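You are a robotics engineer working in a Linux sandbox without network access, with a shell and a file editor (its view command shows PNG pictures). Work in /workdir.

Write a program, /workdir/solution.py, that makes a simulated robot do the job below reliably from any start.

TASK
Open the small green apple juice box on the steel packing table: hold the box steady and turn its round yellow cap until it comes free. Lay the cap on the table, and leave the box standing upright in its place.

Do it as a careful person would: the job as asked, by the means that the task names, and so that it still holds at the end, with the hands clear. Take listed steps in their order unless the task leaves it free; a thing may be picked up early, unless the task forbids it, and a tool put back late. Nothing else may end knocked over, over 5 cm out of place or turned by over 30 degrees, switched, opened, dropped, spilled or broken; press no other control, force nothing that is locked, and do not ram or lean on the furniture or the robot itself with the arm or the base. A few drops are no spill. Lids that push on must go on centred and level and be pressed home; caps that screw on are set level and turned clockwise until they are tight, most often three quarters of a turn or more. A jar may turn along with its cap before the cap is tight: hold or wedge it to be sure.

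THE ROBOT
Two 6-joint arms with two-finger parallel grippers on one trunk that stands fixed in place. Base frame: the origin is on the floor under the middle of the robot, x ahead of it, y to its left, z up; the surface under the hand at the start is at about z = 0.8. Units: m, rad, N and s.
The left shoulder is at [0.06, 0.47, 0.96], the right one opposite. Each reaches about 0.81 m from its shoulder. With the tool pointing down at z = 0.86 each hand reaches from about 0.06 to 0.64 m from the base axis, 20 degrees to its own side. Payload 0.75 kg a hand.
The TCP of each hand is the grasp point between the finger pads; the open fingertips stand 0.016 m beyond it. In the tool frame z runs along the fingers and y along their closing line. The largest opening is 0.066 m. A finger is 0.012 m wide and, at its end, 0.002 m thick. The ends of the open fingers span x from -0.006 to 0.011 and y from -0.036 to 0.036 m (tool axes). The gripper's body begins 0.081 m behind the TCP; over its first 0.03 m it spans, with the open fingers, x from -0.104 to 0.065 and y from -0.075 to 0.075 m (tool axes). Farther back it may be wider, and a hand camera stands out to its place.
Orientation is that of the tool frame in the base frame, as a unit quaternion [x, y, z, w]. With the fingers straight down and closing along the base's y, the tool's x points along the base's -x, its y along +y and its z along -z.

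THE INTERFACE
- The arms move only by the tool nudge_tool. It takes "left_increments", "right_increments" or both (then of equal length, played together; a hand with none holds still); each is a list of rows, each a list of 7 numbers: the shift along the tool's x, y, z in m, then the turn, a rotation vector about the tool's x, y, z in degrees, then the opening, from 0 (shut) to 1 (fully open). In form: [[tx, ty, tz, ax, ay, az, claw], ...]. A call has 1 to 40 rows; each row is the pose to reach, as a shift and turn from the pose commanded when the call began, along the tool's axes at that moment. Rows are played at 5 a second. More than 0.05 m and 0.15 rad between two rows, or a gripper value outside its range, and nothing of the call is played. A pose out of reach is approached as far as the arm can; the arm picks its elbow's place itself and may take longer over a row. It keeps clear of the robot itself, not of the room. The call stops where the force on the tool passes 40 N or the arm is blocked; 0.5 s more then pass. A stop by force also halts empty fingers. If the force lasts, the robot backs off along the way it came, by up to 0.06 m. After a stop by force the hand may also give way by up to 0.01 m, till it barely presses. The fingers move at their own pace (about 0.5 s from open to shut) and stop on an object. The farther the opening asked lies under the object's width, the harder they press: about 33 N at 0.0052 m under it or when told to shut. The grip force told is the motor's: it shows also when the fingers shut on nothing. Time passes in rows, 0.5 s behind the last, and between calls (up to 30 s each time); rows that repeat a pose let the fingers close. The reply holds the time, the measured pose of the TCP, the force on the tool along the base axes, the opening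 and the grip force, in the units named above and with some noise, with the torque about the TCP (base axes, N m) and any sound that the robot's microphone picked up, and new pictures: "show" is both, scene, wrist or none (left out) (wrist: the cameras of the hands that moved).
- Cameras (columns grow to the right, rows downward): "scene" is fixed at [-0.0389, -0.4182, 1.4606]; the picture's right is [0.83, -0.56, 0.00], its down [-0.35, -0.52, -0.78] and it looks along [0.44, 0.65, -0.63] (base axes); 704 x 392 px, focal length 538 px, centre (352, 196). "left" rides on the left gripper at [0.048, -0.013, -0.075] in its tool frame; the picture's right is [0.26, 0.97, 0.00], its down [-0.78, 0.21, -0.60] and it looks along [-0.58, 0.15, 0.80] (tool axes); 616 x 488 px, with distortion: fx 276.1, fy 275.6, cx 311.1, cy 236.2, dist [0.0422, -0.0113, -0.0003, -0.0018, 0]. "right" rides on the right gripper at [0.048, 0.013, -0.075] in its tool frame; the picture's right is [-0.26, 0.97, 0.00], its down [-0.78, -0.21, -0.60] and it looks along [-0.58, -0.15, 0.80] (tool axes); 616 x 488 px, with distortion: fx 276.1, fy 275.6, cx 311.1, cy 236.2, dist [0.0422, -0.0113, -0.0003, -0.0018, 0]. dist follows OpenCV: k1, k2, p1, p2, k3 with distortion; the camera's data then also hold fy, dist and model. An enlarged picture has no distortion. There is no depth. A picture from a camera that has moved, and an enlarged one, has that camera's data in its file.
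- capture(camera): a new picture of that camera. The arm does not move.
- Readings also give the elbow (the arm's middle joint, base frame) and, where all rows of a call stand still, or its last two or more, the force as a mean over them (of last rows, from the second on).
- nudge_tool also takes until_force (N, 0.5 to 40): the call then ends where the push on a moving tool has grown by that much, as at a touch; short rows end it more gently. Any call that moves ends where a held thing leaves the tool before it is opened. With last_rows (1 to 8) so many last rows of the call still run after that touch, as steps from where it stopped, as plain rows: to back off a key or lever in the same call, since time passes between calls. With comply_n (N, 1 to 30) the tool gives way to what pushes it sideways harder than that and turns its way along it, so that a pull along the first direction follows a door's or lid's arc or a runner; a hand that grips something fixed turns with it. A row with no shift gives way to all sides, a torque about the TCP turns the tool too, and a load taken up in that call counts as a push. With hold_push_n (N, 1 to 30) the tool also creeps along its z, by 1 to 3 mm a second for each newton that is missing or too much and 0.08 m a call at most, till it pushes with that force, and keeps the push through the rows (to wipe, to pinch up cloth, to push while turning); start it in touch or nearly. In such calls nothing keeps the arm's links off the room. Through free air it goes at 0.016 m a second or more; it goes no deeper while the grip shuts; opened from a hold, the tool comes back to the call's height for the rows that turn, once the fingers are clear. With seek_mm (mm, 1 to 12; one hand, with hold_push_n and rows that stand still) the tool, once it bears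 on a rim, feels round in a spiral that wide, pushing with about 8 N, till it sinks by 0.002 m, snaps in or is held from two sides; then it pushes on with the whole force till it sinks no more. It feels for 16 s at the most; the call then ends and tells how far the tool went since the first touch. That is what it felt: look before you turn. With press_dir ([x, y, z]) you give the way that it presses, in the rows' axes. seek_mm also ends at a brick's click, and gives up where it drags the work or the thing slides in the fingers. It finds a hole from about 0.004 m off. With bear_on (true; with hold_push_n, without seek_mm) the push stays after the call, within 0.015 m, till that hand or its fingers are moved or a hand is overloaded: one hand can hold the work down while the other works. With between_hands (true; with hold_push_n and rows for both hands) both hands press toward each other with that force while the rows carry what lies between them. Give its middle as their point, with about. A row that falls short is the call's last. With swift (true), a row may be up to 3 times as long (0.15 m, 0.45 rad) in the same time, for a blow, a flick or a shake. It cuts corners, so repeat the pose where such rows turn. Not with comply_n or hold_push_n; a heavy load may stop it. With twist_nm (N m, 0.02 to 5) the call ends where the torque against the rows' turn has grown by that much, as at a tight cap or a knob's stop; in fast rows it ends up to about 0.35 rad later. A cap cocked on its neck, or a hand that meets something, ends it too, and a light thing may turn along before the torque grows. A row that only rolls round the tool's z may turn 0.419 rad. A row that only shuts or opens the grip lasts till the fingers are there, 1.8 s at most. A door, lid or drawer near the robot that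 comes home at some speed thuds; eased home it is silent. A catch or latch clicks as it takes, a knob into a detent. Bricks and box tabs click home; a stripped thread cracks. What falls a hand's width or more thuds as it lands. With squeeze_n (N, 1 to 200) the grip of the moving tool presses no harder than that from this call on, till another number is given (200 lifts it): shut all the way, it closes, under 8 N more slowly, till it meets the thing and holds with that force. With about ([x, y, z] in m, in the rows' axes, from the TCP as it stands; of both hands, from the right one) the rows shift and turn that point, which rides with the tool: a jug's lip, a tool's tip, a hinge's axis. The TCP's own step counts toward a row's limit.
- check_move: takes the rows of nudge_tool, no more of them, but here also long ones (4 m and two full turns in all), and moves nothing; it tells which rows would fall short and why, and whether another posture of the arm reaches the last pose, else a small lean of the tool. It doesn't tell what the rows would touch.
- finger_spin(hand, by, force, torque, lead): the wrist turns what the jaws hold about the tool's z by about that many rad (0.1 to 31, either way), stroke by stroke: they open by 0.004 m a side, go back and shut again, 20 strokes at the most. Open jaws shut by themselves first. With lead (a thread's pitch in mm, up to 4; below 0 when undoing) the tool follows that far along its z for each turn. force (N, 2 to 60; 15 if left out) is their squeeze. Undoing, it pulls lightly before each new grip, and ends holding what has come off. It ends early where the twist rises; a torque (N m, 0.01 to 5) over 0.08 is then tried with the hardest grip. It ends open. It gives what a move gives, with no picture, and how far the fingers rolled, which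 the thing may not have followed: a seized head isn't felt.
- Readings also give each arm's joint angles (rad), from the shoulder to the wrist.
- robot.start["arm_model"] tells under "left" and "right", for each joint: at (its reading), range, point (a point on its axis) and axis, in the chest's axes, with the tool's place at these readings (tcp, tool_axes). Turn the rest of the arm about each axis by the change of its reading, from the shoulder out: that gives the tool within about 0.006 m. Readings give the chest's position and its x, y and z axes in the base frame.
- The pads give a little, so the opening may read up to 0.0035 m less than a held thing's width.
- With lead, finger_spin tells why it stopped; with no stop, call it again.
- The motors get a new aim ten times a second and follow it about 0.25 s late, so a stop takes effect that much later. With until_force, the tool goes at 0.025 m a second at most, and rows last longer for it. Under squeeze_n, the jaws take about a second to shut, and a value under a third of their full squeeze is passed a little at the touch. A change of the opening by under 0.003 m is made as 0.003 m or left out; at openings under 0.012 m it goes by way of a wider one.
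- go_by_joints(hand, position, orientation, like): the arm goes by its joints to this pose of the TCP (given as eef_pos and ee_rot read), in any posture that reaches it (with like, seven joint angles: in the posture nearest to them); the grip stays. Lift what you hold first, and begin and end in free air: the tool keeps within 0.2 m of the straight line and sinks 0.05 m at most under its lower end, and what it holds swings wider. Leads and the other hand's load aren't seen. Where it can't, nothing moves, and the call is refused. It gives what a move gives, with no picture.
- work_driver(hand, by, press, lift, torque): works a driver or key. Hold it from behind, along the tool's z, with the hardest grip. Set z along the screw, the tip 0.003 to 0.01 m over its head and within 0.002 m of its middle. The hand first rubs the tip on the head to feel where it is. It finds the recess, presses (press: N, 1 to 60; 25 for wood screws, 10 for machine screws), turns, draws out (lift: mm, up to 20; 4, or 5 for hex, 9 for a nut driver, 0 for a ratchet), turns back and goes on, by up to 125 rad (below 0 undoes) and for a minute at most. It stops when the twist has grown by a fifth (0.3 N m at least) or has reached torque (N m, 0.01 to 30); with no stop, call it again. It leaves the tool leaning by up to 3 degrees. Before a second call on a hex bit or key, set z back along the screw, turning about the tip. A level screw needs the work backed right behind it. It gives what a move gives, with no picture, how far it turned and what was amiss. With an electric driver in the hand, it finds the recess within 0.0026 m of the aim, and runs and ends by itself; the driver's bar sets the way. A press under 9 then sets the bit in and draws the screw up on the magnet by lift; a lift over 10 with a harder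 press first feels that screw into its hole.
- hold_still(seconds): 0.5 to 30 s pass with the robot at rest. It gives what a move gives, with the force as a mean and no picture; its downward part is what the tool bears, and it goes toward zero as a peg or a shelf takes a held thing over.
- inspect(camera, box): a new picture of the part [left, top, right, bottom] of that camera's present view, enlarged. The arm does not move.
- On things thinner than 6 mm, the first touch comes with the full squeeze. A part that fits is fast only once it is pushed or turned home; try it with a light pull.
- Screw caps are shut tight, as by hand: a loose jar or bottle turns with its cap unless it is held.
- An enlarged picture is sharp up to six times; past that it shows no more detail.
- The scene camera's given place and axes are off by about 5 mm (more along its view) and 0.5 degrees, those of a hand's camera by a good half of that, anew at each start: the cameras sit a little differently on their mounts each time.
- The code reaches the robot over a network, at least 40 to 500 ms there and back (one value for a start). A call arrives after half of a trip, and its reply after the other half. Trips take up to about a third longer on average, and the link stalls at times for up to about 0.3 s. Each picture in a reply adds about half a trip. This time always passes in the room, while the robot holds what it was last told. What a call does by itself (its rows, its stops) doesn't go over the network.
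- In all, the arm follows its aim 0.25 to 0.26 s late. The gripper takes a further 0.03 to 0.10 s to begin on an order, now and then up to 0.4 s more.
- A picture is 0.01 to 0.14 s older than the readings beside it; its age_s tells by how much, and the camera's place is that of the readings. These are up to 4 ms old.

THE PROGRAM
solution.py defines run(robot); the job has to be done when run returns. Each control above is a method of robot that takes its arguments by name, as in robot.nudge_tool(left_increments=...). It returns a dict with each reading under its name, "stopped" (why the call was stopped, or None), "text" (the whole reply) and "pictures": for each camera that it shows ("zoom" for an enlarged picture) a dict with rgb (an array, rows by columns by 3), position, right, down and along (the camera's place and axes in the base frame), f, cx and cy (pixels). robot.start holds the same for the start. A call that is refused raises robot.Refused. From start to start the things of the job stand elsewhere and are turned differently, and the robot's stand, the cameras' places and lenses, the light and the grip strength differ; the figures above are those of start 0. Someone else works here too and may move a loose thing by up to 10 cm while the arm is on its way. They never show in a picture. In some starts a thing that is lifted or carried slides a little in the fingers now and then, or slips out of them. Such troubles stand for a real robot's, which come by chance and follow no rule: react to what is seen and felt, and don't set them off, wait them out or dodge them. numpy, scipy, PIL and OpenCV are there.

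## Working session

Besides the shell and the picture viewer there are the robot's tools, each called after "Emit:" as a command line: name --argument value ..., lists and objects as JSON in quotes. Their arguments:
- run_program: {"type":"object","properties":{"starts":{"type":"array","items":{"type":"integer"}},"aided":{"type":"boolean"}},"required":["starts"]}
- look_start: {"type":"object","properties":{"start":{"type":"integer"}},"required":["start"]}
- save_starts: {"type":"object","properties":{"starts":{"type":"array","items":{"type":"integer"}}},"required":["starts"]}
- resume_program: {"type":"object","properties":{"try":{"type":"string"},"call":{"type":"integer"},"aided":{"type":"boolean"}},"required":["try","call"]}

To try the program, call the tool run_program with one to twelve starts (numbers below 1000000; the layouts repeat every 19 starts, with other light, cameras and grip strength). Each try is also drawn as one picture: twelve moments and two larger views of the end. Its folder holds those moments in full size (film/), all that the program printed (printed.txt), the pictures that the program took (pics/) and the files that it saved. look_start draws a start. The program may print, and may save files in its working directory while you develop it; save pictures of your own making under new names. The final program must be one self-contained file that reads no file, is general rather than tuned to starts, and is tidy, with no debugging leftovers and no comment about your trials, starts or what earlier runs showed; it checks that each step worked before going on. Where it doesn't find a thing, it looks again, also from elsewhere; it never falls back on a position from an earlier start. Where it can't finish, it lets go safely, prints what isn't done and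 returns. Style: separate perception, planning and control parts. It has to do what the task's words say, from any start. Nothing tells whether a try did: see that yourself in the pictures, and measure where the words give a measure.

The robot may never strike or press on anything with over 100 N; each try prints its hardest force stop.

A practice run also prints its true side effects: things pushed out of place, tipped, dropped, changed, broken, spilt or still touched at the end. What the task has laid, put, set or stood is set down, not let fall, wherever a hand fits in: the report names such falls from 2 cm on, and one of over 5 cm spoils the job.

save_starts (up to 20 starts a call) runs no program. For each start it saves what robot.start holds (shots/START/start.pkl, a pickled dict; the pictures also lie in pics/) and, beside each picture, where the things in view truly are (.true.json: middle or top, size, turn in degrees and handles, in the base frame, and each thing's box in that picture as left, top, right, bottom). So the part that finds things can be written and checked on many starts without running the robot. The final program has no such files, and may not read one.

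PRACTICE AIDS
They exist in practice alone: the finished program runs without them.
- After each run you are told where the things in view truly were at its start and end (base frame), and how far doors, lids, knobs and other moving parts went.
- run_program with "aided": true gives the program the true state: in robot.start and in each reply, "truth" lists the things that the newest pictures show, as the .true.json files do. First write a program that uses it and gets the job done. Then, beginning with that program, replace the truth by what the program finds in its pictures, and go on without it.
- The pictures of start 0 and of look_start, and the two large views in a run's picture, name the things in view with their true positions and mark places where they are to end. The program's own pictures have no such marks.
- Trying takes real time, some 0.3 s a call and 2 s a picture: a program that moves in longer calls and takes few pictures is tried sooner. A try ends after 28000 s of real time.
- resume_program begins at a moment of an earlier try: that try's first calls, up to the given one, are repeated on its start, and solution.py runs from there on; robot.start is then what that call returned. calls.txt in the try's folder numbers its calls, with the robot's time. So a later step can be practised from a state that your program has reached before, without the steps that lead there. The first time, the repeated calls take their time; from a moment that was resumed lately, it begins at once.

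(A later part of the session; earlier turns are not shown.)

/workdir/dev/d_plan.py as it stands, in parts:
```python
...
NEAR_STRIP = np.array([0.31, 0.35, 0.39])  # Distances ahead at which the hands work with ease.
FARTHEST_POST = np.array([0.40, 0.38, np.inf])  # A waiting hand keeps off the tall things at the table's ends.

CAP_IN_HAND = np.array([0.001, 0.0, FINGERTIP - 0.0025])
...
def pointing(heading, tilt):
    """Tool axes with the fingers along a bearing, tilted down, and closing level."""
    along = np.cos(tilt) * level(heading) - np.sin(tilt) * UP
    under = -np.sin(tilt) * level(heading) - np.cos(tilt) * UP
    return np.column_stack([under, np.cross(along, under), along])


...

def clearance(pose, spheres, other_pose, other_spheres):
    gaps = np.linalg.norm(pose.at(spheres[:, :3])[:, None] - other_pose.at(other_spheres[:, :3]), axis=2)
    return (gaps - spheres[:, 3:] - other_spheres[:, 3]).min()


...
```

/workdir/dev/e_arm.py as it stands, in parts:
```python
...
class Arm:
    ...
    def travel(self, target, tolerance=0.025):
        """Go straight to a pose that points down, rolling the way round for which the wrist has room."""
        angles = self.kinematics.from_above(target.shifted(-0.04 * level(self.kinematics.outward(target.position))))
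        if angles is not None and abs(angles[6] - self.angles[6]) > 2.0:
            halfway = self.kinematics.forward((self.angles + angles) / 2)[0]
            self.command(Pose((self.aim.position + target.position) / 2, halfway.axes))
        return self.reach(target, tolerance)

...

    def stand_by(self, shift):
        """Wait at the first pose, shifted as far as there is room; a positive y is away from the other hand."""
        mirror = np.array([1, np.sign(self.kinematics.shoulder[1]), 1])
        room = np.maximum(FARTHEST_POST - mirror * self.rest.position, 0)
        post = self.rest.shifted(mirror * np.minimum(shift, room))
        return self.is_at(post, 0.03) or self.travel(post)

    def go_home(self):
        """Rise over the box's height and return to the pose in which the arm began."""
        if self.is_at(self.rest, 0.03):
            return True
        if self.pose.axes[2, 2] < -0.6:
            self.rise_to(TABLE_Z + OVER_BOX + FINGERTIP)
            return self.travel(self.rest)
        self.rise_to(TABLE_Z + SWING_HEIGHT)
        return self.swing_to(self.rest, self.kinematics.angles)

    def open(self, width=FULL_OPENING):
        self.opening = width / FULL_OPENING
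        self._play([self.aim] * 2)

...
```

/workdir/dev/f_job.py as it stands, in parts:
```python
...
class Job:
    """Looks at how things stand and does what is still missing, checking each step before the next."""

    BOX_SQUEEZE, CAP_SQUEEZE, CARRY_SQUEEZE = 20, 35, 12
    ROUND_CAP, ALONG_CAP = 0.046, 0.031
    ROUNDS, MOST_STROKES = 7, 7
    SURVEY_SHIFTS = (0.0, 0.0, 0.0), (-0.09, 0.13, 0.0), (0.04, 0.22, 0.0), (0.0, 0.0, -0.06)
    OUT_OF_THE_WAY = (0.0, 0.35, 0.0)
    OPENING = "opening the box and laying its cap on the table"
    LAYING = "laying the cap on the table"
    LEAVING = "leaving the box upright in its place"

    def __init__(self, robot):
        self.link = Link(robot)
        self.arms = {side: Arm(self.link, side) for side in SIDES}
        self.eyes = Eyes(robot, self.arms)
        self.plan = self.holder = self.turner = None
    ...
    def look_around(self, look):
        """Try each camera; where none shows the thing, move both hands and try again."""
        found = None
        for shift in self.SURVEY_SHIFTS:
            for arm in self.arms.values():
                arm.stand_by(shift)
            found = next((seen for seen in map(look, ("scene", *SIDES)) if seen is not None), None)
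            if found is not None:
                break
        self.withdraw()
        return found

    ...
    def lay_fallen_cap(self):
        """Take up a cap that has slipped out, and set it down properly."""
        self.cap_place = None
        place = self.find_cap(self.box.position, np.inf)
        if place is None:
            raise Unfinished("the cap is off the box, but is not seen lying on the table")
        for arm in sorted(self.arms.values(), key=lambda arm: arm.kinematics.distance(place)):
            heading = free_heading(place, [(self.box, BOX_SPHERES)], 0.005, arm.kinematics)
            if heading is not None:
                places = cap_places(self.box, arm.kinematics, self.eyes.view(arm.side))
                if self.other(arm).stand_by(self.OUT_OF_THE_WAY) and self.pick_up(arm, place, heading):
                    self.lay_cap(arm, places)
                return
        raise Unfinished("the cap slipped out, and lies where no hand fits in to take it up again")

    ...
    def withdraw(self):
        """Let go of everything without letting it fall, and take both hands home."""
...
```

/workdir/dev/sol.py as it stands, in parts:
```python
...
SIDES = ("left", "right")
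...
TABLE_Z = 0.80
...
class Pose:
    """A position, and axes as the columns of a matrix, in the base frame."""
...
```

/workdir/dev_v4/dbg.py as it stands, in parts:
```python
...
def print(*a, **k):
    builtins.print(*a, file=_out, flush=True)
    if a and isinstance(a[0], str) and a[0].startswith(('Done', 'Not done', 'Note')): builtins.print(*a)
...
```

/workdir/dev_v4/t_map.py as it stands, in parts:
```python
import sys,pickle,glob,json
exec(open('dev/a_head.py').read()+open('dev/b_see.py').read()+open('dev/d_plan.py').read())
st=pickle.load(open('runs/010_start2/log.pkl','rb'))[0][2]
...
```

```bash
cd /workdir; cat dev/b_see.py
```

```text
# ----------------------------------------------------------------------------------------------
# Perception
# ----------------------------------------------------------------------------------------------

GREEN, YELLOW, RED, PLAIN = (255, 0, 0), (0, 255, 0), (0, 0, 220), (0, 0, 0)
EDGE_GREEN, LETTERED_YELLOW = (160, 0, 0), (0, 50, 0)
BOX_MIDDLE = np.array([0.0, 0.0, 0.08])


def ramp(value, zero, one):
    return np.clip((value - zero) / (one - zero), 0, 1)


def colour_classes(rgb):
    """How green, how yellow and how red each pixel is, from 0 to 1."""
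    r, g, b = np.moveaxis(rgb.astype(np.float32) + 6, 2, 0)
    hue, strength = (g - b) / np.maximum(r - b, 1), (r - b) / r
    green = ramp((g - np.maximum(r, b)) / g, 0.08, 0.28)
    overexposed = ramp(np.minimum(r, g), 240, 258)
    yellow = ramp(strength * (1 + 0.7 * overexposed), 0.25, 0.5) * ramp(hue, 0.56, 0.68) * ramp(hue, 1.3, 1.1)
    red = ramp(strength, 0.2, 0.4) * ramp(hue, 0.4, 0.2)
    return np.dstack([green, yellow, red]).astype(np.float32)


def blurred(image, sigma):
    return cv2.GaussianBlur(image, (0, 0), sigma)


def ring(radius, z):
    angles = np.linspace(0, 2 * np.pi, 40, endpoint=False)
    return np.column_stack([radius * np.cos(angles), radius * np.sin(angles), np.full(40, z)])


def rectangle(half_x, half_y, z):
    return np.array([[half_x, half_y, z], [-half_x, half_y, z], [-half_x, -half_y, z], [half_x, -half_y, z]])


CAP_SOLID = np.vstack([ring(CAP_RADIUS, CAP_BOTTOM), ring(0.013, 0.1192), ring(0.0115, CAP_TOP)])


@dataclass(frozen=True)
class Camera:
    """A picture with its camera's pose and lens, and the solids known to block its view."""

    rgb: np.ndarray
    pose: Pose
    focal: np.ndarray
    centre: np.ndarray
    distortion: np.ndarray
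    blockers: tuple = ()

    @staticmethod
    def of(picture):
        axes = np.column_stack([picture["right"], picture["down"], picture["along"]])
        return Camera(
            picture["rgb"],
            Pose(np.array(picture["position"], float), turn(turn_of(axes))),
            np.array([picture["f"], picture.get("fy", picture["f"])]),
            np.array([picture["cx"], picture["cy"]]) - 0.5,
            np.array(picture.get("dist", np.zeros(5)), float),
        )

    @property
    def size(self):
        return np.array(self.rgb.shape[1::-1])

    def project(self, points):
        local = self.pose.local(points)
        x, y = np.moveaxis(local[..., :2] / np.maximum(local[..., 2:], 1e-3), -1, 0)
        k1, k2, p1, p2 = self.distortion[:4]
        r2 = np.minimum(x * x + y * y, 2.5)
        gain = 1 + k1 * r2 + k2 * r2 * r2
        u = x * gain + 2 * p1 * x * y + p2 * (r2 + 2 * x * x)
        v = y * gain + 2 * p2 * x * y + p1 * (r2 + 2 * y * y)
        return np.stack([u, v], -1) * self.focal + self.centre

    def at_height(self, pixel, z):
        """Where a pixel's ray meets a level plane, or None."""
        ideal = ((np.asarray(pixel, float) - self.centre) / self.focal).reshape(1, 1, 2)
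        ray = self.pose.axes @ np.r_[cv2.undistortPoints(ideal, np.eye(3), self.distortion).ravel(), 1.0]
        if ray[2] > -0.05 or self.pose.position[2] < z:
            return None
        return self.pose.position + ray * (z - self.pose.position[2]) / ray[2]

    def outline(self, solids):
        """A mask of the pixels that these convex solids cover."""
        mask = np.zeros(self.rgb.shape[:2], np.uint8)
        for solid in solids:
            cv2.fillPoly(mask, [cv2.convexHull(self.project(solid).clip(-1e4, 1e4).astype(np.int32))], 1)
        return mask

    def sample(self, image, points):
        """The image's values at a grid of points, and which of the points are in the picture."""
        pixels = self.project(points).clip(-1e4, 1e4).astype(np.float32)
        inside = np.all((pixels >= 0) & (pixels <= self.size - 1), axis=-1)
        return cv2.remap(image, pixels, None, cv2.INTER_LINEAR), inside


class BoxModel:
    """The juice box as flat coloured patches; origin under its middle, x along its wide faces."""

    def __init__(self, capped=True, cap_lift=0.0):
        self.top = np.vstack([rectangle(0.0221, 0.0169, z) for z in (BOX_HEIGHT, BOX_HEIGHT - 0.001)])
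        self.ears = [
            np.array([[x, -0.016, BOX_HEIGHT], [x, 0.016, BOX_HEIGHT], [x, 0, BOX_HEIGHT - 0.0155]])
            for x in (0.0235, -0.0235)
        ]
        self.collar = ring(0.0163, 0.1065)
        if capped:
            self.spout = CAP_SOLID + cap_lift * UP, YELLOW
        else:
            self.spout = np.vstack([ring(0.011, 0.1065), ring(0.011, 0.118)]), PLAIN
        heights = np.linspace(0.0024, BOX_HEIGHT, 9)
        self.body = np.vstack([self._wall(k, u, heights) for k in range(4) for u in (-1, -0.5, 0, 0.5)])
        self.faces = [(level(k * np.pi / 2), self._wall(k, 0, BOX_HEIGHT / 2), self._label(k)) for k in range(4)]

    @staticmethod
    def _wall(face, across, z):
        """Points on one of the four slightly bulging walls; across runs from -1 to 1."""
        across, z = np.broadcast_arrays(np.asarray(across, float), np.asarray(z, float))
        swell = np.abs(np.sin(np.pi * z / BOX_HEIGHT)) ** 0.7
        half_x, half_y, pillow = 0.0207 + 0.0018 * swell, 0.0155, swell * (1 - across**2)
        if face % 2:
            points = np.stack([-across * half_x, half_y + 0.0021 * pillow, z], -1)
        else:
            points = np.stack([half_x + 0.0003 * pillow, across * half_y, z], -1)
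        return points * ([1, 1, 1] if face < 2 else [-1, -1, 1])

    def _band(self, face, half, low, high):
        z, across = np.linspace(low, high, 9), np.linspace(-half, half, 5)[1:-1]
        edges = (-half, z), (across, high), (half, z[::-1]), (across[::-1], low)
        return np.vstack([self._wall(face, *edge) for edge in edges])

    def _label(self, face):
        ground = self._band(face, 1, 0.0024, BOX_HEIGHT), GREEN
        if face % 2 == 0:
            return [ground, (self._band(face, 0.985, 0.004, 0.0969), PLAIN)]
        apple = ring(1, 0)
        return [
            ground,
            (self._band(face, 0.99, 0.0473, 0.0782), YELLOW),
            (self._band(face, 0.88, 0.0585, 0.0692), LETTERED_YELLOW),
            (self._wall(face, 0.76 * apple[:, 0], 0.0237 + 0.0188 * apple[:, 1]), RED),
        ]

    def layers(self, eye):
        """(points, colour, washed out by glare at a grazing view) from back to front."""
        lid = [(self.top, GREEN, False), (self.collar, PLAIN, False), (*self.spout, False)]
        height = eye[2] - BOX_HEIGHT
        layers = [] if height > 0 else lid[::-1]
        layers.append((self.body, EDGE_GREEN, height > 1.5 * np.hypot(*eye[:2])))
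        layers += [(ear, GREEN, False) for ear in self.ears]
        for normal, middle, patches in self.faces:
            facing = normal @ unit(eye - middle)
            if facing > 0:
                layers += [(points, colour, facing < 0.3) for points, colour in patches]
        layers += [(ear, GREEN, False) for ear in self.ears if (eye[0] - ear[0, 0]) * ear[0, 0] > 0]
        return layers + lid if height > 0 else layers


CAPPED_BOX, OPEN_BOX = BoxModel(True), BoxModel(False)


class Window:
    """An undistorted cut-out of a picture round a box pose, in which drawings of the box are compared."""

    def __init__(self, camera, box, pixels, margin):
        eye = camera.pose.position
        corners = box.at(np.vstack([rectangle(*BOX_HALF, 0), rectangle(*BOX_HALF, CAP_TOP)]))
        along = unit(box.at(BOX_MIDDLE) - eye)
        right = unit(np.cross(along, box.axes[:, 2]))
        self.pose = Pose(eye, np.column_stack([right, np.cross(along, right), along]))
        flat = self._flat(corners).clip(-1.5, 1.5)
        span = np.sqrt(np.prod(np.ptp(flat, axis=0)))
        low, high = flat.min(0) - margin * span, flat.max(0) + margin * span
        self.focal = pixels / np.sqrt(np.prod(high - low))
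        self.size = 4 * np.ceil((high - low) * self.focal / 4).astype(int)
        self.low = low
        grid = np.dstack(np.meshgrid(*(np.arange(2 * n) + 0.5 for n in self.size))) / (2 * self.focal) + low
        self.rgb, inside = camera.sample(
            blurred(camera.rgb, 0.6), self.pose.at(np.dstack([grid, np.ones(grid.shape[:2])]))
        )
        self.colours = colour_classes(self.rgb)
        hidden = self._paint([(solid, (255, 0, 0)) for solid in camera.blockers], 2, 1)[..., 0]
        self.visible = inside * (1 - hidden)

    def _flat(self, points):
        local = self.pose.local(points)
        return local[:, :2] / np.maximum(local[:, 2:], 0.005)

    def _shrunk(self, image, scale):
        return cv2.resize(image, [int(n * scale) for n in self.size], interpolation=cv2.INTER_AREA)

    def _paint(self, solids, scale, fine=4):
        width, height = (self.size * scale * fine).astype(int)
        canvas = np.zeros((height, width, 3), np.uint8)
        for points, colour in solids:
            pixels = (self._flat(points) - self.low) * self.focal * scale * fine - 0.5
            cv2.fillPoly(canvas, [cv2.convexHull(np.round(16 * pixels).astype(np.int32))], colour, shift=4)
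        return self._shrunk(canvas, scale).astype(np.float32) / 255

    def seen(self, scale):
        return self._shrunk(self.colours, scale)

    def drawn(self, model, box, scale):
        layers = model.layers(box.local(self.pose.position))
        return self._paint([(box.at(points), colour) for points, colour, _ in layers], scale)

    def in_view(self, scale):
        return self._shrunk(self.visible, scale)

    def unglared(self, model, box, scale):
        layers = model.layers(box.local(self.pose.position))
        glare = self._paint([(box.at(points), (255 * int(washed), 0, 0)) for points, _, washed in layers], scale)
        return 1 - cv2.dilate(glare[..., 0], np.ones((3, 3)))

    def weights(self, model, box, scale):
        return (self.in_view(scale) * self.unglared(model, box, scale))[..., None]

    def pixel_size(self, box, scale):
        return self.pose.local(box.at(BOX_MIDDLE))[2] / (self.focal * scale)

    def yellow_share(self, solid):
        """Which share of a solid's outline is yellow, as far as it is in view."""
        shown = self._paint([(solid, (255, 0, 0))], 1)[..., 0] * self.in_view(1)
        return (shown * self.seen(1)[..., 1]).sum() / (shown.sum() + 1e-6)


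@dataclass(frozen=True)
class Sighting:
    """A fitted box pose; match is 1 where drawing and picture agree fully, 0 where not at all."""

    pose: Pose
    match: float
    window: Window

    @property
    def good(self):
        return self.match > 0.7

    @property
    def capped(self):
        return self.window.yellow_share(self.pose.at(CAP_SOLID)) > 0.4


def best_placement(camera, model, guesses, margin):
    """The guess, slid sideways in the picture, whose drawing covers the seen colours best."""
    window = Window(camera, guesses[0], 110 * (1 + margin), margin)
    in_view = window.in_view(0.5)
    seen = blurred(window.seen(0.5) * in_view[..., None], 1.2)
    scored = []
    for guess in guesses:
        drawn = window.drawn(model, guess, 0.5) * window.unglared(model, guess, 0.5)[..., None]
        drawn = blurred(drawn, 1.2)
        x, y, width, height = cv2.boundingRect((drawn.max(2) > 0.02).astype(np.uint8))
        if width == 0:
            continue
        drawn = drawn[y : y + height, x : x + width]
        gain = 2.5 * cv2.matchTemplate(seen, drawn, cv2.TM_CCORR)
        gain -= cv2.matchTemplate(in_view, (drawn**2).sum(2), cv2.TM_CCORR)
        _, score, _, corner = cv2.minMaxLoc(gain)
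        shift = window.pose.axes[:, :2] @ np.subtract(corner, (x, y)) * window.pixel_size(guess, 0.5)
        scored.append((score, guess.shifted(shift)))
    return max(scored, key=lambda item: item[0])[1] if scored else guesses[0]


def fit_box(camera, model, box, expected, spread):
    """Refine a box pose, coarse to fine; spread tells how far it may stray from the expected one."""
    for margin, scale in ((0.3, 0.25), (0.2, 0.5), (0.15, 1.0)):
        window = Window(camera, box, 160, margin)
        seen, weights = window.seen(scale), window.weights(model, box, scale)
        steps = 0.7 * window.pixel_size(box, scale) * np.array([1, 1, 1, 25, 25, 40])

        def misfit(pose):
            return blurred((window.drawn(model, pose, scale) - seen) * weights, 1.0).ravel()

        for _ in range(8):
            error = misfit(box)
            slopes = np.column_stack(
                [misfit(box.moved(d, BOX_MIDDLE)) - misfit(box.moved(-d, BOX_MIDDLE)) for d in np.diag(steps)]
            ) / (2 * steps)
            trusted = slopes / (1 + (error[:, None] / 0.5) ** 2)
            stray = expected.twist_to(box)
            stray[:3] = box.at(BOX_MIDDLE) - expected.at(BOX_MIDDLE)
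            normal = trusted.T @ slopes + np.diag(spread**-2.0 + 0.003 / steps**2)
            change = -np.linalg.solve(normal, trusted.T @ error + stray / spread**2)
            change /= max(1.0, np.abs(change / steps).max() / 8)
            box = box.moved(change, BOX_MIDDLE)
            if np.abs(change / steps).max() < 0.1:
                break
    whole = blurred(window.drawn(model, box, 1) * window.unglared(model, box, 1)[..., None], 1.5)
    drawn, seen = blurred(window.drawn(model, box, 1) * weights, 1.5), blurred(seen * weights, 1.5)
    seen *= cv2.dilate((whole.max(2) > 0.02).astype(np.uint8), np.ones((9, 9)))[..., None]
    match = (drawn * seen).sum() / np.sqrt((drawn**2).sum() * (seen**2).sum() + 1e-6)
    shown = drawn.sum() / (whole.sum() + 1e-6)
    return Sighting(box, float(match * min(1.0, shown / 0.5)), window)


def within_work_area(point):
    return 0.1 < point[0] < 0.72 and abs(point[1]) < 0.7


def box_candidates(camera):
    """Places on the table under green patches that have yellow close by, the likeliest first."""
    colours = colour_classes(blurred(camera.rgb, 0.7))
    painted = ((colours[..., 0] > 0.5) | (colours[..., 1] > 0.7)).astype(np.uint8)
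    count, labels, _, middles = cv2.connectedComponentsWithStats(cv2.dilate(painted, np.ones((7, 7))))
    green, yellow = (np.bincount(labels.ravel(), colours[..., k].ravel(), count) for k in (0, 1))
    places = []
    for k in 1 + np.argsort(-(green * yellow)[1:]):
        point = camera.at_height(middles[k], TABLE_Z + BOX_MIDDLE[2])
        if green[k] > 12 and point is not None and within_work_area(point):
            places.append(point - BOX_MIDDLE)
    return places[:3]


@dataclass(frozen=True)
class LooseCap:
    """A cap lying on the table; size and misfit compare the seen outline with the drawn one."""

    place: np.ndarray
    size: float
    misfit: float

    @property
    def good(self):
        return 0.82 < self.size < 1.18 and self.misfit < 0.035


def fit_cap(camera, outline):
    """Compare an outline's widths in all directions with a cap's; None if it isn't over the table."""
    directions = ring(1, 0)[:, :2]
    extents = outline @ directions.T
    middle = camera.at_height(2 * extents.max(0) @ directions / len(directions), TABLE_Z + CAP_TOP - CAP_MIDDLE)
    if middle is None or not within_work_area(middle):
        return None
    drawn = camera.project(middle + CAP_SOLID - CAP_MIDDLE * UP) @ directions.T
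    ratios = (np.ptp(extents, axis=0) + 1) / np.ptp(drawn, axis=0)
    return LooseCap(np.r_[middle[:2], TABLE_Z], ratios.mean(), ratios.std() / ratios.mean())


def loose_caps(camera, purity):
    """A cap fitted to each patch of at least so pure a yellow that is roughly of a cap's size."""
    yellow = colour_classes(blurred(camera.rgb, 0.7))[..., 1] > purity
    mask = cv2.morphologyEx(yellow.astype(np.uint8), cv2.MORPH_OPEN, np.ones((3, 3)))
    outlines = cv2.findContours(mask, cv2.RETR_EXTERNAL, cv2.CHAIN_APPROX_SIMPLE)[0]
    caps = [fit_cap(camera, outline[:, 0]) for outline in outlines if cv2.contourArea(outline) > 30]
    return [cap for cap in caps if cap is not None and 0.6 < cap.size < 1.4]


def clutter(camera, place, radius=0.045):
    """How unlike bare steel the table looks round a place: about 0 where it is bare, 1 and more where not."""
    line = np.arange(-radius, radius, 0.0015)
    offsets = np.dstack([*np.meshgrid(line, line), np.zeros((len(line), len(line)))])
    patch, inside = camera.sample(blurred(camera.rgb.astype(np.float32), 0.8), place + offsets)
    hidden, _ = camera.sample(cv2.dilate(camera.outline(camera.blockers), np.ones((15, 15))), place + offsets)
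    near = np.linalg.norm(offsets, axis=2) < radius
    shown = near & (cv2.erode((inside & (hidden == 0)).astype(np.uint8), np.ones((9, 9))) > 0)
    if shown.sum() < 0.2 * near.sum():
        return 1.0
    light = np.log(patch + 25)
    edges = np.abs(blurred(light, 0.8) - blurred(light, 1.8)).max(2)
    return np.percentile(edges[shown], 98) / 0.05 + 0.7 * (1 - shown.sum() / near.sum())


def fingertip_outline(opening):
    """Points along the outline of both fingertips as a hand camera sees it, with their directions."""
    points, directions = [], []
    for side in (1, -1):
        heel = np.array([-0.0018, side * opening / 2, FINGERTIP])
        toe = np.array([0.008, side * opening / 2, FINGERTIP])
        back = toe + [0, side * 0.0016, 0]
        edges = (heel + [-0.0043, 0, -0.025], heel), (heel, toe), (back, back + [0.004, side * 0.009, -0.02])
        for first, last in edges:
            points.append(first + np.linspace(0.08, 0.92, 12)[:, None] * (last - first))
            directions.append(np.tile(side * (last - first), (12, 1)))
    return np.vstack(points), np.vstack(directions)


def finger_solids(opening):
    """Generous hulls of the two fingers, in tool axes."""
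    sections = (FINGERTIP + 0.001, -0.003, 0.009, 0.003), (-0.04, -0.013, 0.021, 0.028)
    return [
        np.array([[x, side * (opening / 2 + y), z] for z, *xs, thick in sections for x in xs for y in (-0.001, thick)])
        for side in (1, -1)
    ]


def mount_error(camera, opening):
    """How far a hand camera (posed in tool axes) sits from its stated place, going by the fingertips."""
    points, directions = fingertip_outline(opening)
    tangents = camera.project(points + 0.01 * directions) - camera.project(points)
    outward = (tangents / np.linalg.norm(tangents, axis=1, keepdims=True))[:, ::-1] * [1, -1]
    light = np.log(blurred(camera.rgb.astype(np.float32).mean(2), 0.8) + 15)
    error = np.zeros(3)
    for span, count, width in ((0.01, 21, 2.5), (0.0015, 11, 1.2), (0.0004, 9, 1.2)):
        line = np.linspace(-span, span, count)
        trials = error + np.stack(np.meshgrid(line, line, line), -1).reshape(-1, 3)
        pixels = camera.project(points - trials[:, None])
        outer, inner = (
            map_coordinates(light, (pixels + way * width * outward).T[::-1], order=1, mode="nearest") for way in (1, -1)
        )
        contrast = np.tanh((outer - inner) / 0.6).mean(0)
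        error = trials[contrast.argmax()]
    return error if contrast.max() > 0.4 else np.zeros(3)
```

```bash
cd /workdir; cat dev/c_eyes.py; cat dev/build.py dev/build_inj.py dev/inject.py; cat /tmp/cov.py
```

```text
class Eyes:
    """Takes pictures and finds things in them. A hand's camera gives places as that hand reads them."""

    ON_TABLE = np.array([1, 1, 1e-4, 1e-3, 1e-3, 1])
    NEAR_TABLE = np.array([1, 1, 0.01, 0.03, 0.03, 1])
    PURE, PALE = 0.7, 0.35  # Pure yellow leaves out the cap's reflection in the steel; pale takes in glare.

    def __init__(self, robot, arms):
        self.robot, self.arms = robot, arms
        self.mounts = {}
        for side, arm in arms.items():
            camera = Camera.of(robot.start["pictures"][side])
            self.mounts[side] = mount_error(replace(camera, pose=arm.pose.sees(camera.pose)), arm.width)
            print("mount", side, self.mounts[side] * 1e3)  # DBG

    def _camera(self, name, picture):
        camera = Camera.of(picture)
        if name == "scene":
            return camera
        tool, width = self.arms[name].pose, self.arms[name].width
        fingers = tuple(tool.at(solid) for solid in finger_solids(width))
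        return replace(camera, pose=camera.pose.shifted(tool.axes @ self.mounts[name]), blockers=fingers)

    def view(self, name):
        return self._camera(name, self.robot.capture(camera=name)["pictures"][name])

    def close_view(self, name, view, point, radius):
        """An enlarged picture round a point, or the plain view where that would gain nothing."""
        middle = view.project(point)
        half = radius * view.focal[0] / max(view.pose.local(point)[2], 1e-3)
        low, high = np.maximum(middle - half, 0), np.minimum(middle + half, view.size)
        if np.min(high - low) < 12 or half > view.size[1] / 2:
            return view
        reply = self.robot.inspect(camera=name, box=[int(edge) for edge in (*low, *high)])
        return self._camera(name, reply["pictures"]["zoom"])

    def _fit_anew(self, camera, model, place, spread):
        box = upright(place)
        for margin in (0.6, 0.25):
            guesses = [upright(box.position, yaw) for yaw in np.radians(np.arange(0, 180, 15))]
            guess = best_placement(camera, model, guesses, margin)
            middle = camera.at_height(camera.project(guess.at(BOX_MIDDLE)), TABLE_Z + BOX_MIDDLE[2])
            box = guess if middle is None else Pose(middle - BOX_MIDDLE, guess.axes)
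        return fit_box(camera, model, box, box, spread)

    def search(self, name, models=(CAPPED_BOX,)):
        """Look for the box anywhere in a camera's view."""
        view = self.view(name)
        spread = self.ON_TABLE if name == "scene" else self.NEAR_TABLE

        def best_of(camera, places):
            found = [self._fit_anew(camera, model, place, spread) for place in places for model in models]
            return max(found, key=lambda sighting: sighting.match, default=None)

        best = best_of(view, box_candidates(view))
        if best is not None:
            best = best_of(self.close_view(name, view, best.pose.at(BOX_MIDDLE), 0.11), [best.pose.position])
        if best is not None: report("search %s capped %s" % (name, best.capped), best, CAPPED_BOX if best.capped else OPEN_BOX)  # DBG
        return best if best is not None and best.good else None

    def track(self, name, expected, slack):
        """Look for the box within slack of where it is expected."""
        view = self.view(name)
        ray = unit(expected.at(BOX_MIDDLE) - view.pose.position)
        guesses = [expected.shifted(depth * slack * ray) for depth in (0, -0.5, 0.5, -1, 1)]
        guess = best_placement(view, CAPPED_BOX, guesses, 0.2 + slack / 0.07)
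        sighting = fit_box(view, CAPPED_BOX, guess, expected, np.r_[[slack] * 3, 0.03, 0.03, 0.015])
        report("track " + name, sighting, CAPPED_BOX, expected)  # DBG
        return sighting if sighting.good else None

    def study_top(self, name, expected, model, hidden=()):
        """Fit the box's top precisely, in an enlarged picture from above."""
        view = self.close_view(name, self.view(name), expected.at(BOX_HEIGHT * UP), 0.055)
        view = replace(view, blockers=(*view.blockers, *hidden))
        guess = best_placement(view, model, [expected], 0.4)
        sighting = fit_box(view, model, guess, expected, np.array([0.02, 0.02, 0.02, 0.04, 0.04, 0.2]))
        report("top " + name, sighting, model, expected)  # DBG
        return sighting if sighting.good else None

    def find_cap(self, name, near, radius):
        """Where the cap lies flat on the table within a radius of a place, or None."""
        view = self.view(name)
        patches = [cap.place for cap in loose_caps(view, self.PALE) if np.linalg.norm(cap.place - near) < radius]
        snap("cap " + name, view.rgb); print("patches", name, [p * 1e3 for p in patches], "near", near * 1e3)  # DBG
        for patch in sorted(patches, key=lambda patch: np.linalg.norm(patch - near))[:4]:
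            close = self.close_view(name, view, patch, 0.045)
            for cap in loose_caps(close, self.PURE) + loose_caps(close, self.PALE):
                snap("cap %.2f %.3f" % (cap.size, cap.misfit), close.rgb); print("cap", cap.place * 1e3, "size %.2f misfit %.3f" % (cap.size, cap.misfit))  # DBG
                if cap.good and np.linalg.norm(cap.place - patch) < 0.02:
                    return cap.place
        return None

    def cap_clings(self, name):
        """Whether the cap, let go on the table, has gone aside with one of the fingers."""
        offsets = [self.arms[name].pose.local(cap.place) for cap in loose_caps(self.view(name), self.PALE)]
        print("released", [offset * 1e3 for offset in offsets])  # DBG
        return any(abs(ahead) < 0.02 and 0.006 < abs(aside) < 0.025 for ahead, aside, _ in offsets)
import sys,re
job=sys.argv[1] if len(sys.argv)>1 else 'f_job'
final=len(sys.argv)>2
parts=[open(f'/workdir/dev/{p}.py').read().strip('\n') for p in('a_head','b_see','c_eyes','d_plan','e_arm',job)]
text='\n\n\n'.join(parts)+'\n'
if final: text=''.join(l for l in text.splitlines(True) if '# DBG' not in l)
else: text+='\n\n'+open('/workdir/dev/dbg.py').read()
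compile(text,'solution.py','exec')
open('/workdir/solution.py','w').write(text)
print(len(text.splitlines()),'lines')
import sys,subprocess,pickle,json,glob
subprocess.run(['python3','/workdir/dev/build.py'])
L={}
for k in range(19):
    st=pickle.load(open(f'/workdir/shots/{k}/start.pkl','rb')) if False else None
    t=[x for f in glob.glob(f'/workdir/shots/{k}/**/*scene*.true.json',recursive=True) for x in (lambda j: j if isinstance(j,list) else j['things'])(json.load(open(f))) if x['name']=='juice box' and x['centre'][0]<.8]
    L[k]=t[0]['centre'][:2]+[t[0].get('yaw')]
F={int(a.split('=')[0])%19:a.split('=')[1] for a in sys.argv[1:]}
print({k:L[k] for k in (F or L)})
s=open('/workdir/solution.py').read()+open('/workdir/dev/inject.py').read().replace('@LAYOUTS@',repr(L)).replace('@FAULTS@',repr(F))
compile(s,'s','exec'); open('/workdir/solution.py','w').write(s)

# ---- fault injection (dev only) ----
LAYOUTS = @LAYOUTS@
FAULTS = @FAULTS@
def _which(robot):
    t = [x for x in robot.start.get('truth', []) if x['name'] == 'juice box' and x['centre'][0] < 0.8]
    if not t: return None
    return min(LAYOUTS, key=lambda k: np.hypot(LAYOUTS[k][0] - t[0]['centre'][0], LAYOUTS[k][1] - t[0]['centre'][1]))
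def _drop(arm):
    arm.open(0.034); arm.grip(35); print('Note: INJECTED drop at', arm.pose.position * 1e3, arm.width)
def _inject(fault):
    once = [True]
    if fault.startswith('drop_carry'):
        frac = float(fault.split(':')[1]); old = Job.lay_cap
        def lay(self, arm, places):
            if once[0]:
                once[0] = False
                p = arm.pose; arm.reach(p.shifted(np.r_[(places[0] - p.position)[:2] * frac, 0]), 0.004); _drop(arm)
            return old(self, arm, places)
        Job.lay_cap = lay
    if fault.startswith('place'):
        _, x, y = fault.split(':'); old = Job.lay_cap
        def lay(self, arm, places):
            if once[0]:
                once[0] = False
                place = self.box.position + [float(x), float(y), 0]
                h = arm.kinematics.outward(place)
                arm.travel(cap_pose(upright(place), h, OVER_BOX), 0.005); _drop(arm)
            return old(self, arm, places)
        Job.lay_cap = lay
    if fault.startswith('drop_pull'):
        k = int(fault.split(':')[1]); oldp = Job.pull_cap; oldr = Arm.reach; n = [None]
        def pull(self):
            if once[0]: n[0] = k; once[0] = False
            return oldp(self)
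        def reach(self, *a, **kw):
            r = oldr(self, *a, **kw)
            if n[0] is not None:
                n[0] -= 1
                if n[0] == 0: n[0] = None; _drop(self)
            return r
        Job.pull_cap = pull; Arm.reach = reach
    if fault.startswith('moved'):
        _, dx, dy, cnt = fault.split(':'); olds = Eyes.search; left = [int(cnt)]
        def search(self, name, *a):
            s = olds(self, name, *a)
            if s is not None and left[0] > 0:
                left[0] -= 1; print('Note: INJECTED offset'); s = replace(s, pose=s.pose.shifted(np.array([float(dx), float(dy), 0])))
            return s
        Eyes.search = search
    if fault == 'early':
        globals()['THREAD_TURN'] = np.radians(100)
    if fault == 'shift':
        oldf = shift_into_reach
        globals()['shift_into_reach'] = lambda box, kin, spare: -0.025 * level(kin.outward(box.position))
    if fault == 'second':
        oldh = hold_plans
        globals()['hold_plans'] = lambda *a: oldh(*a)[1:]
    if fault == 'fail_once':
        oldg = Job.grip_cap
        Job.grip_cap = lambda self, *a: self.spare_reach > 0 and oldg(self, *a)
    if fault == 'blind':
        oldv = Eyes.view
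        def view(self, name):
            v = oldv(self, name)
            return replace(v, rgb=v.rgb * 0 + 90) if name == 'scene' else v
        Eyes.view = view
_run2 = run
def run(robot):
    for f in FAULTS.get(_which(robot), '').split('+'):
        if f: print('Note: fault', f); _inject(f)
    _run2(robot)
_inject0 = _inject
def _inject(fault):
    if fault.startswith('squeeze'): Job.BOX_SQUEEZE = float(fault.split(':')[1])
    else: _inject0(fault)
_inject1 = _inject
def _inject(fault):
    if fault.startswith('refuse'):
        n = int(fault.split(':')[1]); old = Link.order; count = [0]
        def order(self, control, **kw):
            if control == 'go_by_joints':
                count[0] += 1
                if count[0] <= n: raise self.robot.Refused('injected')
                count[0] = 0
            return old(self, control, **kw)
        Link.order = order
    else: _inject1(fault)
import sys,pickle,itertools; sys.path.insert(0,'/workdir/dev')
from sol import *
st=pickle.load(open('/workdir/shots/0/start.pkl','rb'))
cams={};kin={}
for s in SIDES:
    tool=Pose(np.array(st[s+'_eef_pos']),Rotation.from_quat(st[s+'_ee_rot']).as_matrix())
    c=Camera.of(st['pictures'][s]); cams[s]=replace(c,pose=tool.sees(c.pose)); kin[s]=Kinematics(st,s)
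mask={s:cv2.dilate(replace(cams[s]).outline([np.vstack([f,f[f[:,2]<0]*[1.3,1.25,1]+[0,0,-0.02]]) for f in finger_solids(0.066)]),np.ones((9,9))) for s in SIDES}
def post(s,p):
    m=1 if s=='left' else -1
    return Pose(np.array([p[0],m*p[1],TABLE_Z+p[2]]),pointing(-m*np.radians(p[3]),np.pi/2))
def vis(s,p,pts):
    c=replace(cams[s],pose=post(s,p).carries(cams[s].pose))
    px=c.project(pts); ok=np.all((px>3)&(px<c.size-4),-1)&(c.pose.local(pts)[...,2]>0.05)
    q=np.clip(px,0,c.size-1).astype(int)
    return (ok&(mask[s][q[...,1],q[...,0]]==0))
G=np.array([[x,y,TABLE_Z] for x in np.arange(.2,.53,.02) for y in np.arange(-.3,.31,.02)])
box=G[:,None]+np.vstack([rectangle(.02,.02,z) for z in(.0,.06,.12)])
H=np.array([[x,y,TABLE_Z] for x in np.arange(.2,.53,.02) for y in np.arange(-.46,.47,.02)])
cap=H[:,None]+rectangle(.015,.015,.005)
C=[p for p in itertools.product((.2,.26,.32,.38),(.24,.3,.36),(.25,.3),(0,30,60,80)) if all(kin[s].from_above(post(s,p)) is not None for s in SIDES)]
print(len(C))
B={p:(sum((vis(s,p,box).mean(1)>.9)*1 for s in SIDES)) for p in C}; K={p:sum(vis(s,p,cap).all(1)*1 for s in SIDES) for p in C}
R=[]
for t in []:
    if not any(p[1]>.33 for p in t): continue
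    b=sum(B[p] for p in t);k=sum(K[p] for p in t)
    R.append(((b>0).mean()+(k>0).mean()+.3*((b>1).mean()+(k>1).mean()),t,(b>0).mean(),(k>0).mean(),(b>1).mean(),(k>1).mean()))
for r in sorted(R)[::-1][:8]: print(r[1],np.round(r[2:],2))
for t in [((.2,.24,.3,30),(.32,.36,.3,60),(.2,.36,.3,0))]:
    b=sum(B[p] for p in t);k=sum(K[p] for p in t); print(t,(b>0).mean(),(k>0).mean())
print()
for t in [((.2,.36,.28,80),(.38,.36,.28,70),(.28,.36,.28,30)),((.2,.36,.28,75),(.38,.36,.28,75),(.28,.36,.28,45)),((.3,.36,.28,75),(.2,.36,.28,45),(.38,.36,.28,45))]:
    b=[sum((vis(s,p,box).mean(1)>.9)*1 for s in SIDES) for p in t];k=[sum(vis(s,p,cap).all(1)*1 for s in SIDES) for p in t]
    print(t,[round((x>0).mean(),2) for x in b+k],(sum(b)>0).mean(),(sum(k)>0).mean(),(sum(b)>1).mean(),(sum(k)>1).mean(),[np.round(kin['left'].from_above(post('left',p)),2) for p in t])
```

```bash
cd /workdir; cp -r dev dev_v5; python3 - <<'EOF'
import re
def sub(path, old, new):
    s=open(path).read(); assert s.count(old)==1,(path,old,s.count(old)); open(path,'w').write(s.replace(old,new))
sub('dev/d_plan.py',"""FARTHEST_POST = np.array([0.40, 0.38, np.inf])  # A waiting hand keeps off the tall things at the table's ends.
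""","""LOOKOUTS = (0.20, 75), (0.38, 75), (0.28, 45)  # Distance ahead, and degrees by which the hand faces inward.
""")
sub('dev/d_plan.py',"""def clearance(pose,""","""def lookout(kinematics, ahead, inward):
    \"\"\"A pose out of the other hand's way, from which this hand's camera overlooks the work.\"\"\"
    side = np.sign(kinematics.shoulder[1])
    return Pose(np.array([ahead, side * 0.36, TABLE_Z + 0.28]), pointing(-side * np.radians(inward), np.pi / 2))


def clearance(pose,""")
s=open('dev/e_arm.py').read()
a=s.index("    def stand_by(self, shift):"); b=s.index("    def go_home(self):")
s=s[:a]+"""    def stand_by(self, post):
        return self.travel(lookout(self.kinematics, *post))

"""+s[b:]
open('dev/e_arm.py','w').write(s)
sub('dev/f_job.py',"""    SURVEY_SHIFTS = (0.0, 0.0, 0.0), (-0.09, 0.13, 0.0), (0.04, 0.22, 0.0), (0.0, 0.0, -0.06)
    OUT_OF_THE_WAY = (0.0, 0.35, 0.0)
""","")
sub('dev/f_job.py',"""        found = None
        for shift in self.SURVEY_SHIFTS:
            for arm in self.arms.values():
                arm.stand_by(shift)
            found = next((seen for seen in map(look, ("scene", *SIDES)) if seen is not None), None)
            if found is not None:
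                break
        self.withdraw()
""","""
        def first_find():
            return next((seen for seen in map(look, ("scene", *SIDES)) if seen is not None), None)

        found = first_find()
        for post in LOOKOUTS:
            if found is None:
                for arm in self.arms.values():
                    arm.stand_by(post)
                found = first_find()
        self.withdraw()
""")
sub('dev/f_job.py',"stand_by(self.OUT_OF_THE_WAY)","stand_by(LOOKOUTS[-1])")
EOF
python3 - <<'EOF'
for s in range(600028,600060): print(s, s%19, end='; ')
EOF
python3 dev/build_inj.py 600028=blind 600035=blind 600036=blind 600037=blind 600038=blind 600039=blind+drop_carry:1.0 600040=drop_carry:1.0 600041=drop_carry:1.0 600042=blind+moved:0.07:0.05:1 600043=moved:-0.06:0.07:2 600044=blind 600045=drop_carry:1.0
```

```text
600028 8; 600029 9; 600030 10; 600031 11; 600032 12; 600033 13; 600034 14; 600035 15; 600036 16; 600037 17; 600038 18; 600039 0; 600040 1; 600041 2; 600042 3; 600043 4; 600044 5; 600045 6; 600046 7; 600047 8; 600048 9; 600049 10; 600050 11; 600051 12; 600052 13; 600053 14; 600054 15; 600055 16; 600056 17; 600057 18; 600058 0; 600059 1; 1386 lines
{8: [0.241, 0.058, 73.0], 15: [0.445, -0.107, 45.0], 16: [0.333, -0.132, 176.0], 17: [0.432, 0.06, -106.0], 18: [0.39, -0.03, -54.0], 0: [0.319, -0.011, -63.0], 1: [0.339, -0.035, -162.0], 2: [0.453, 0.08, -12.0], 3: [0.424, 0.078, -153.0], 4: [0.35, 0.116, -170.0], 5: [0.398, 0.092, -99.0], 6: [0.24, 0.132, 85.0]}
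```

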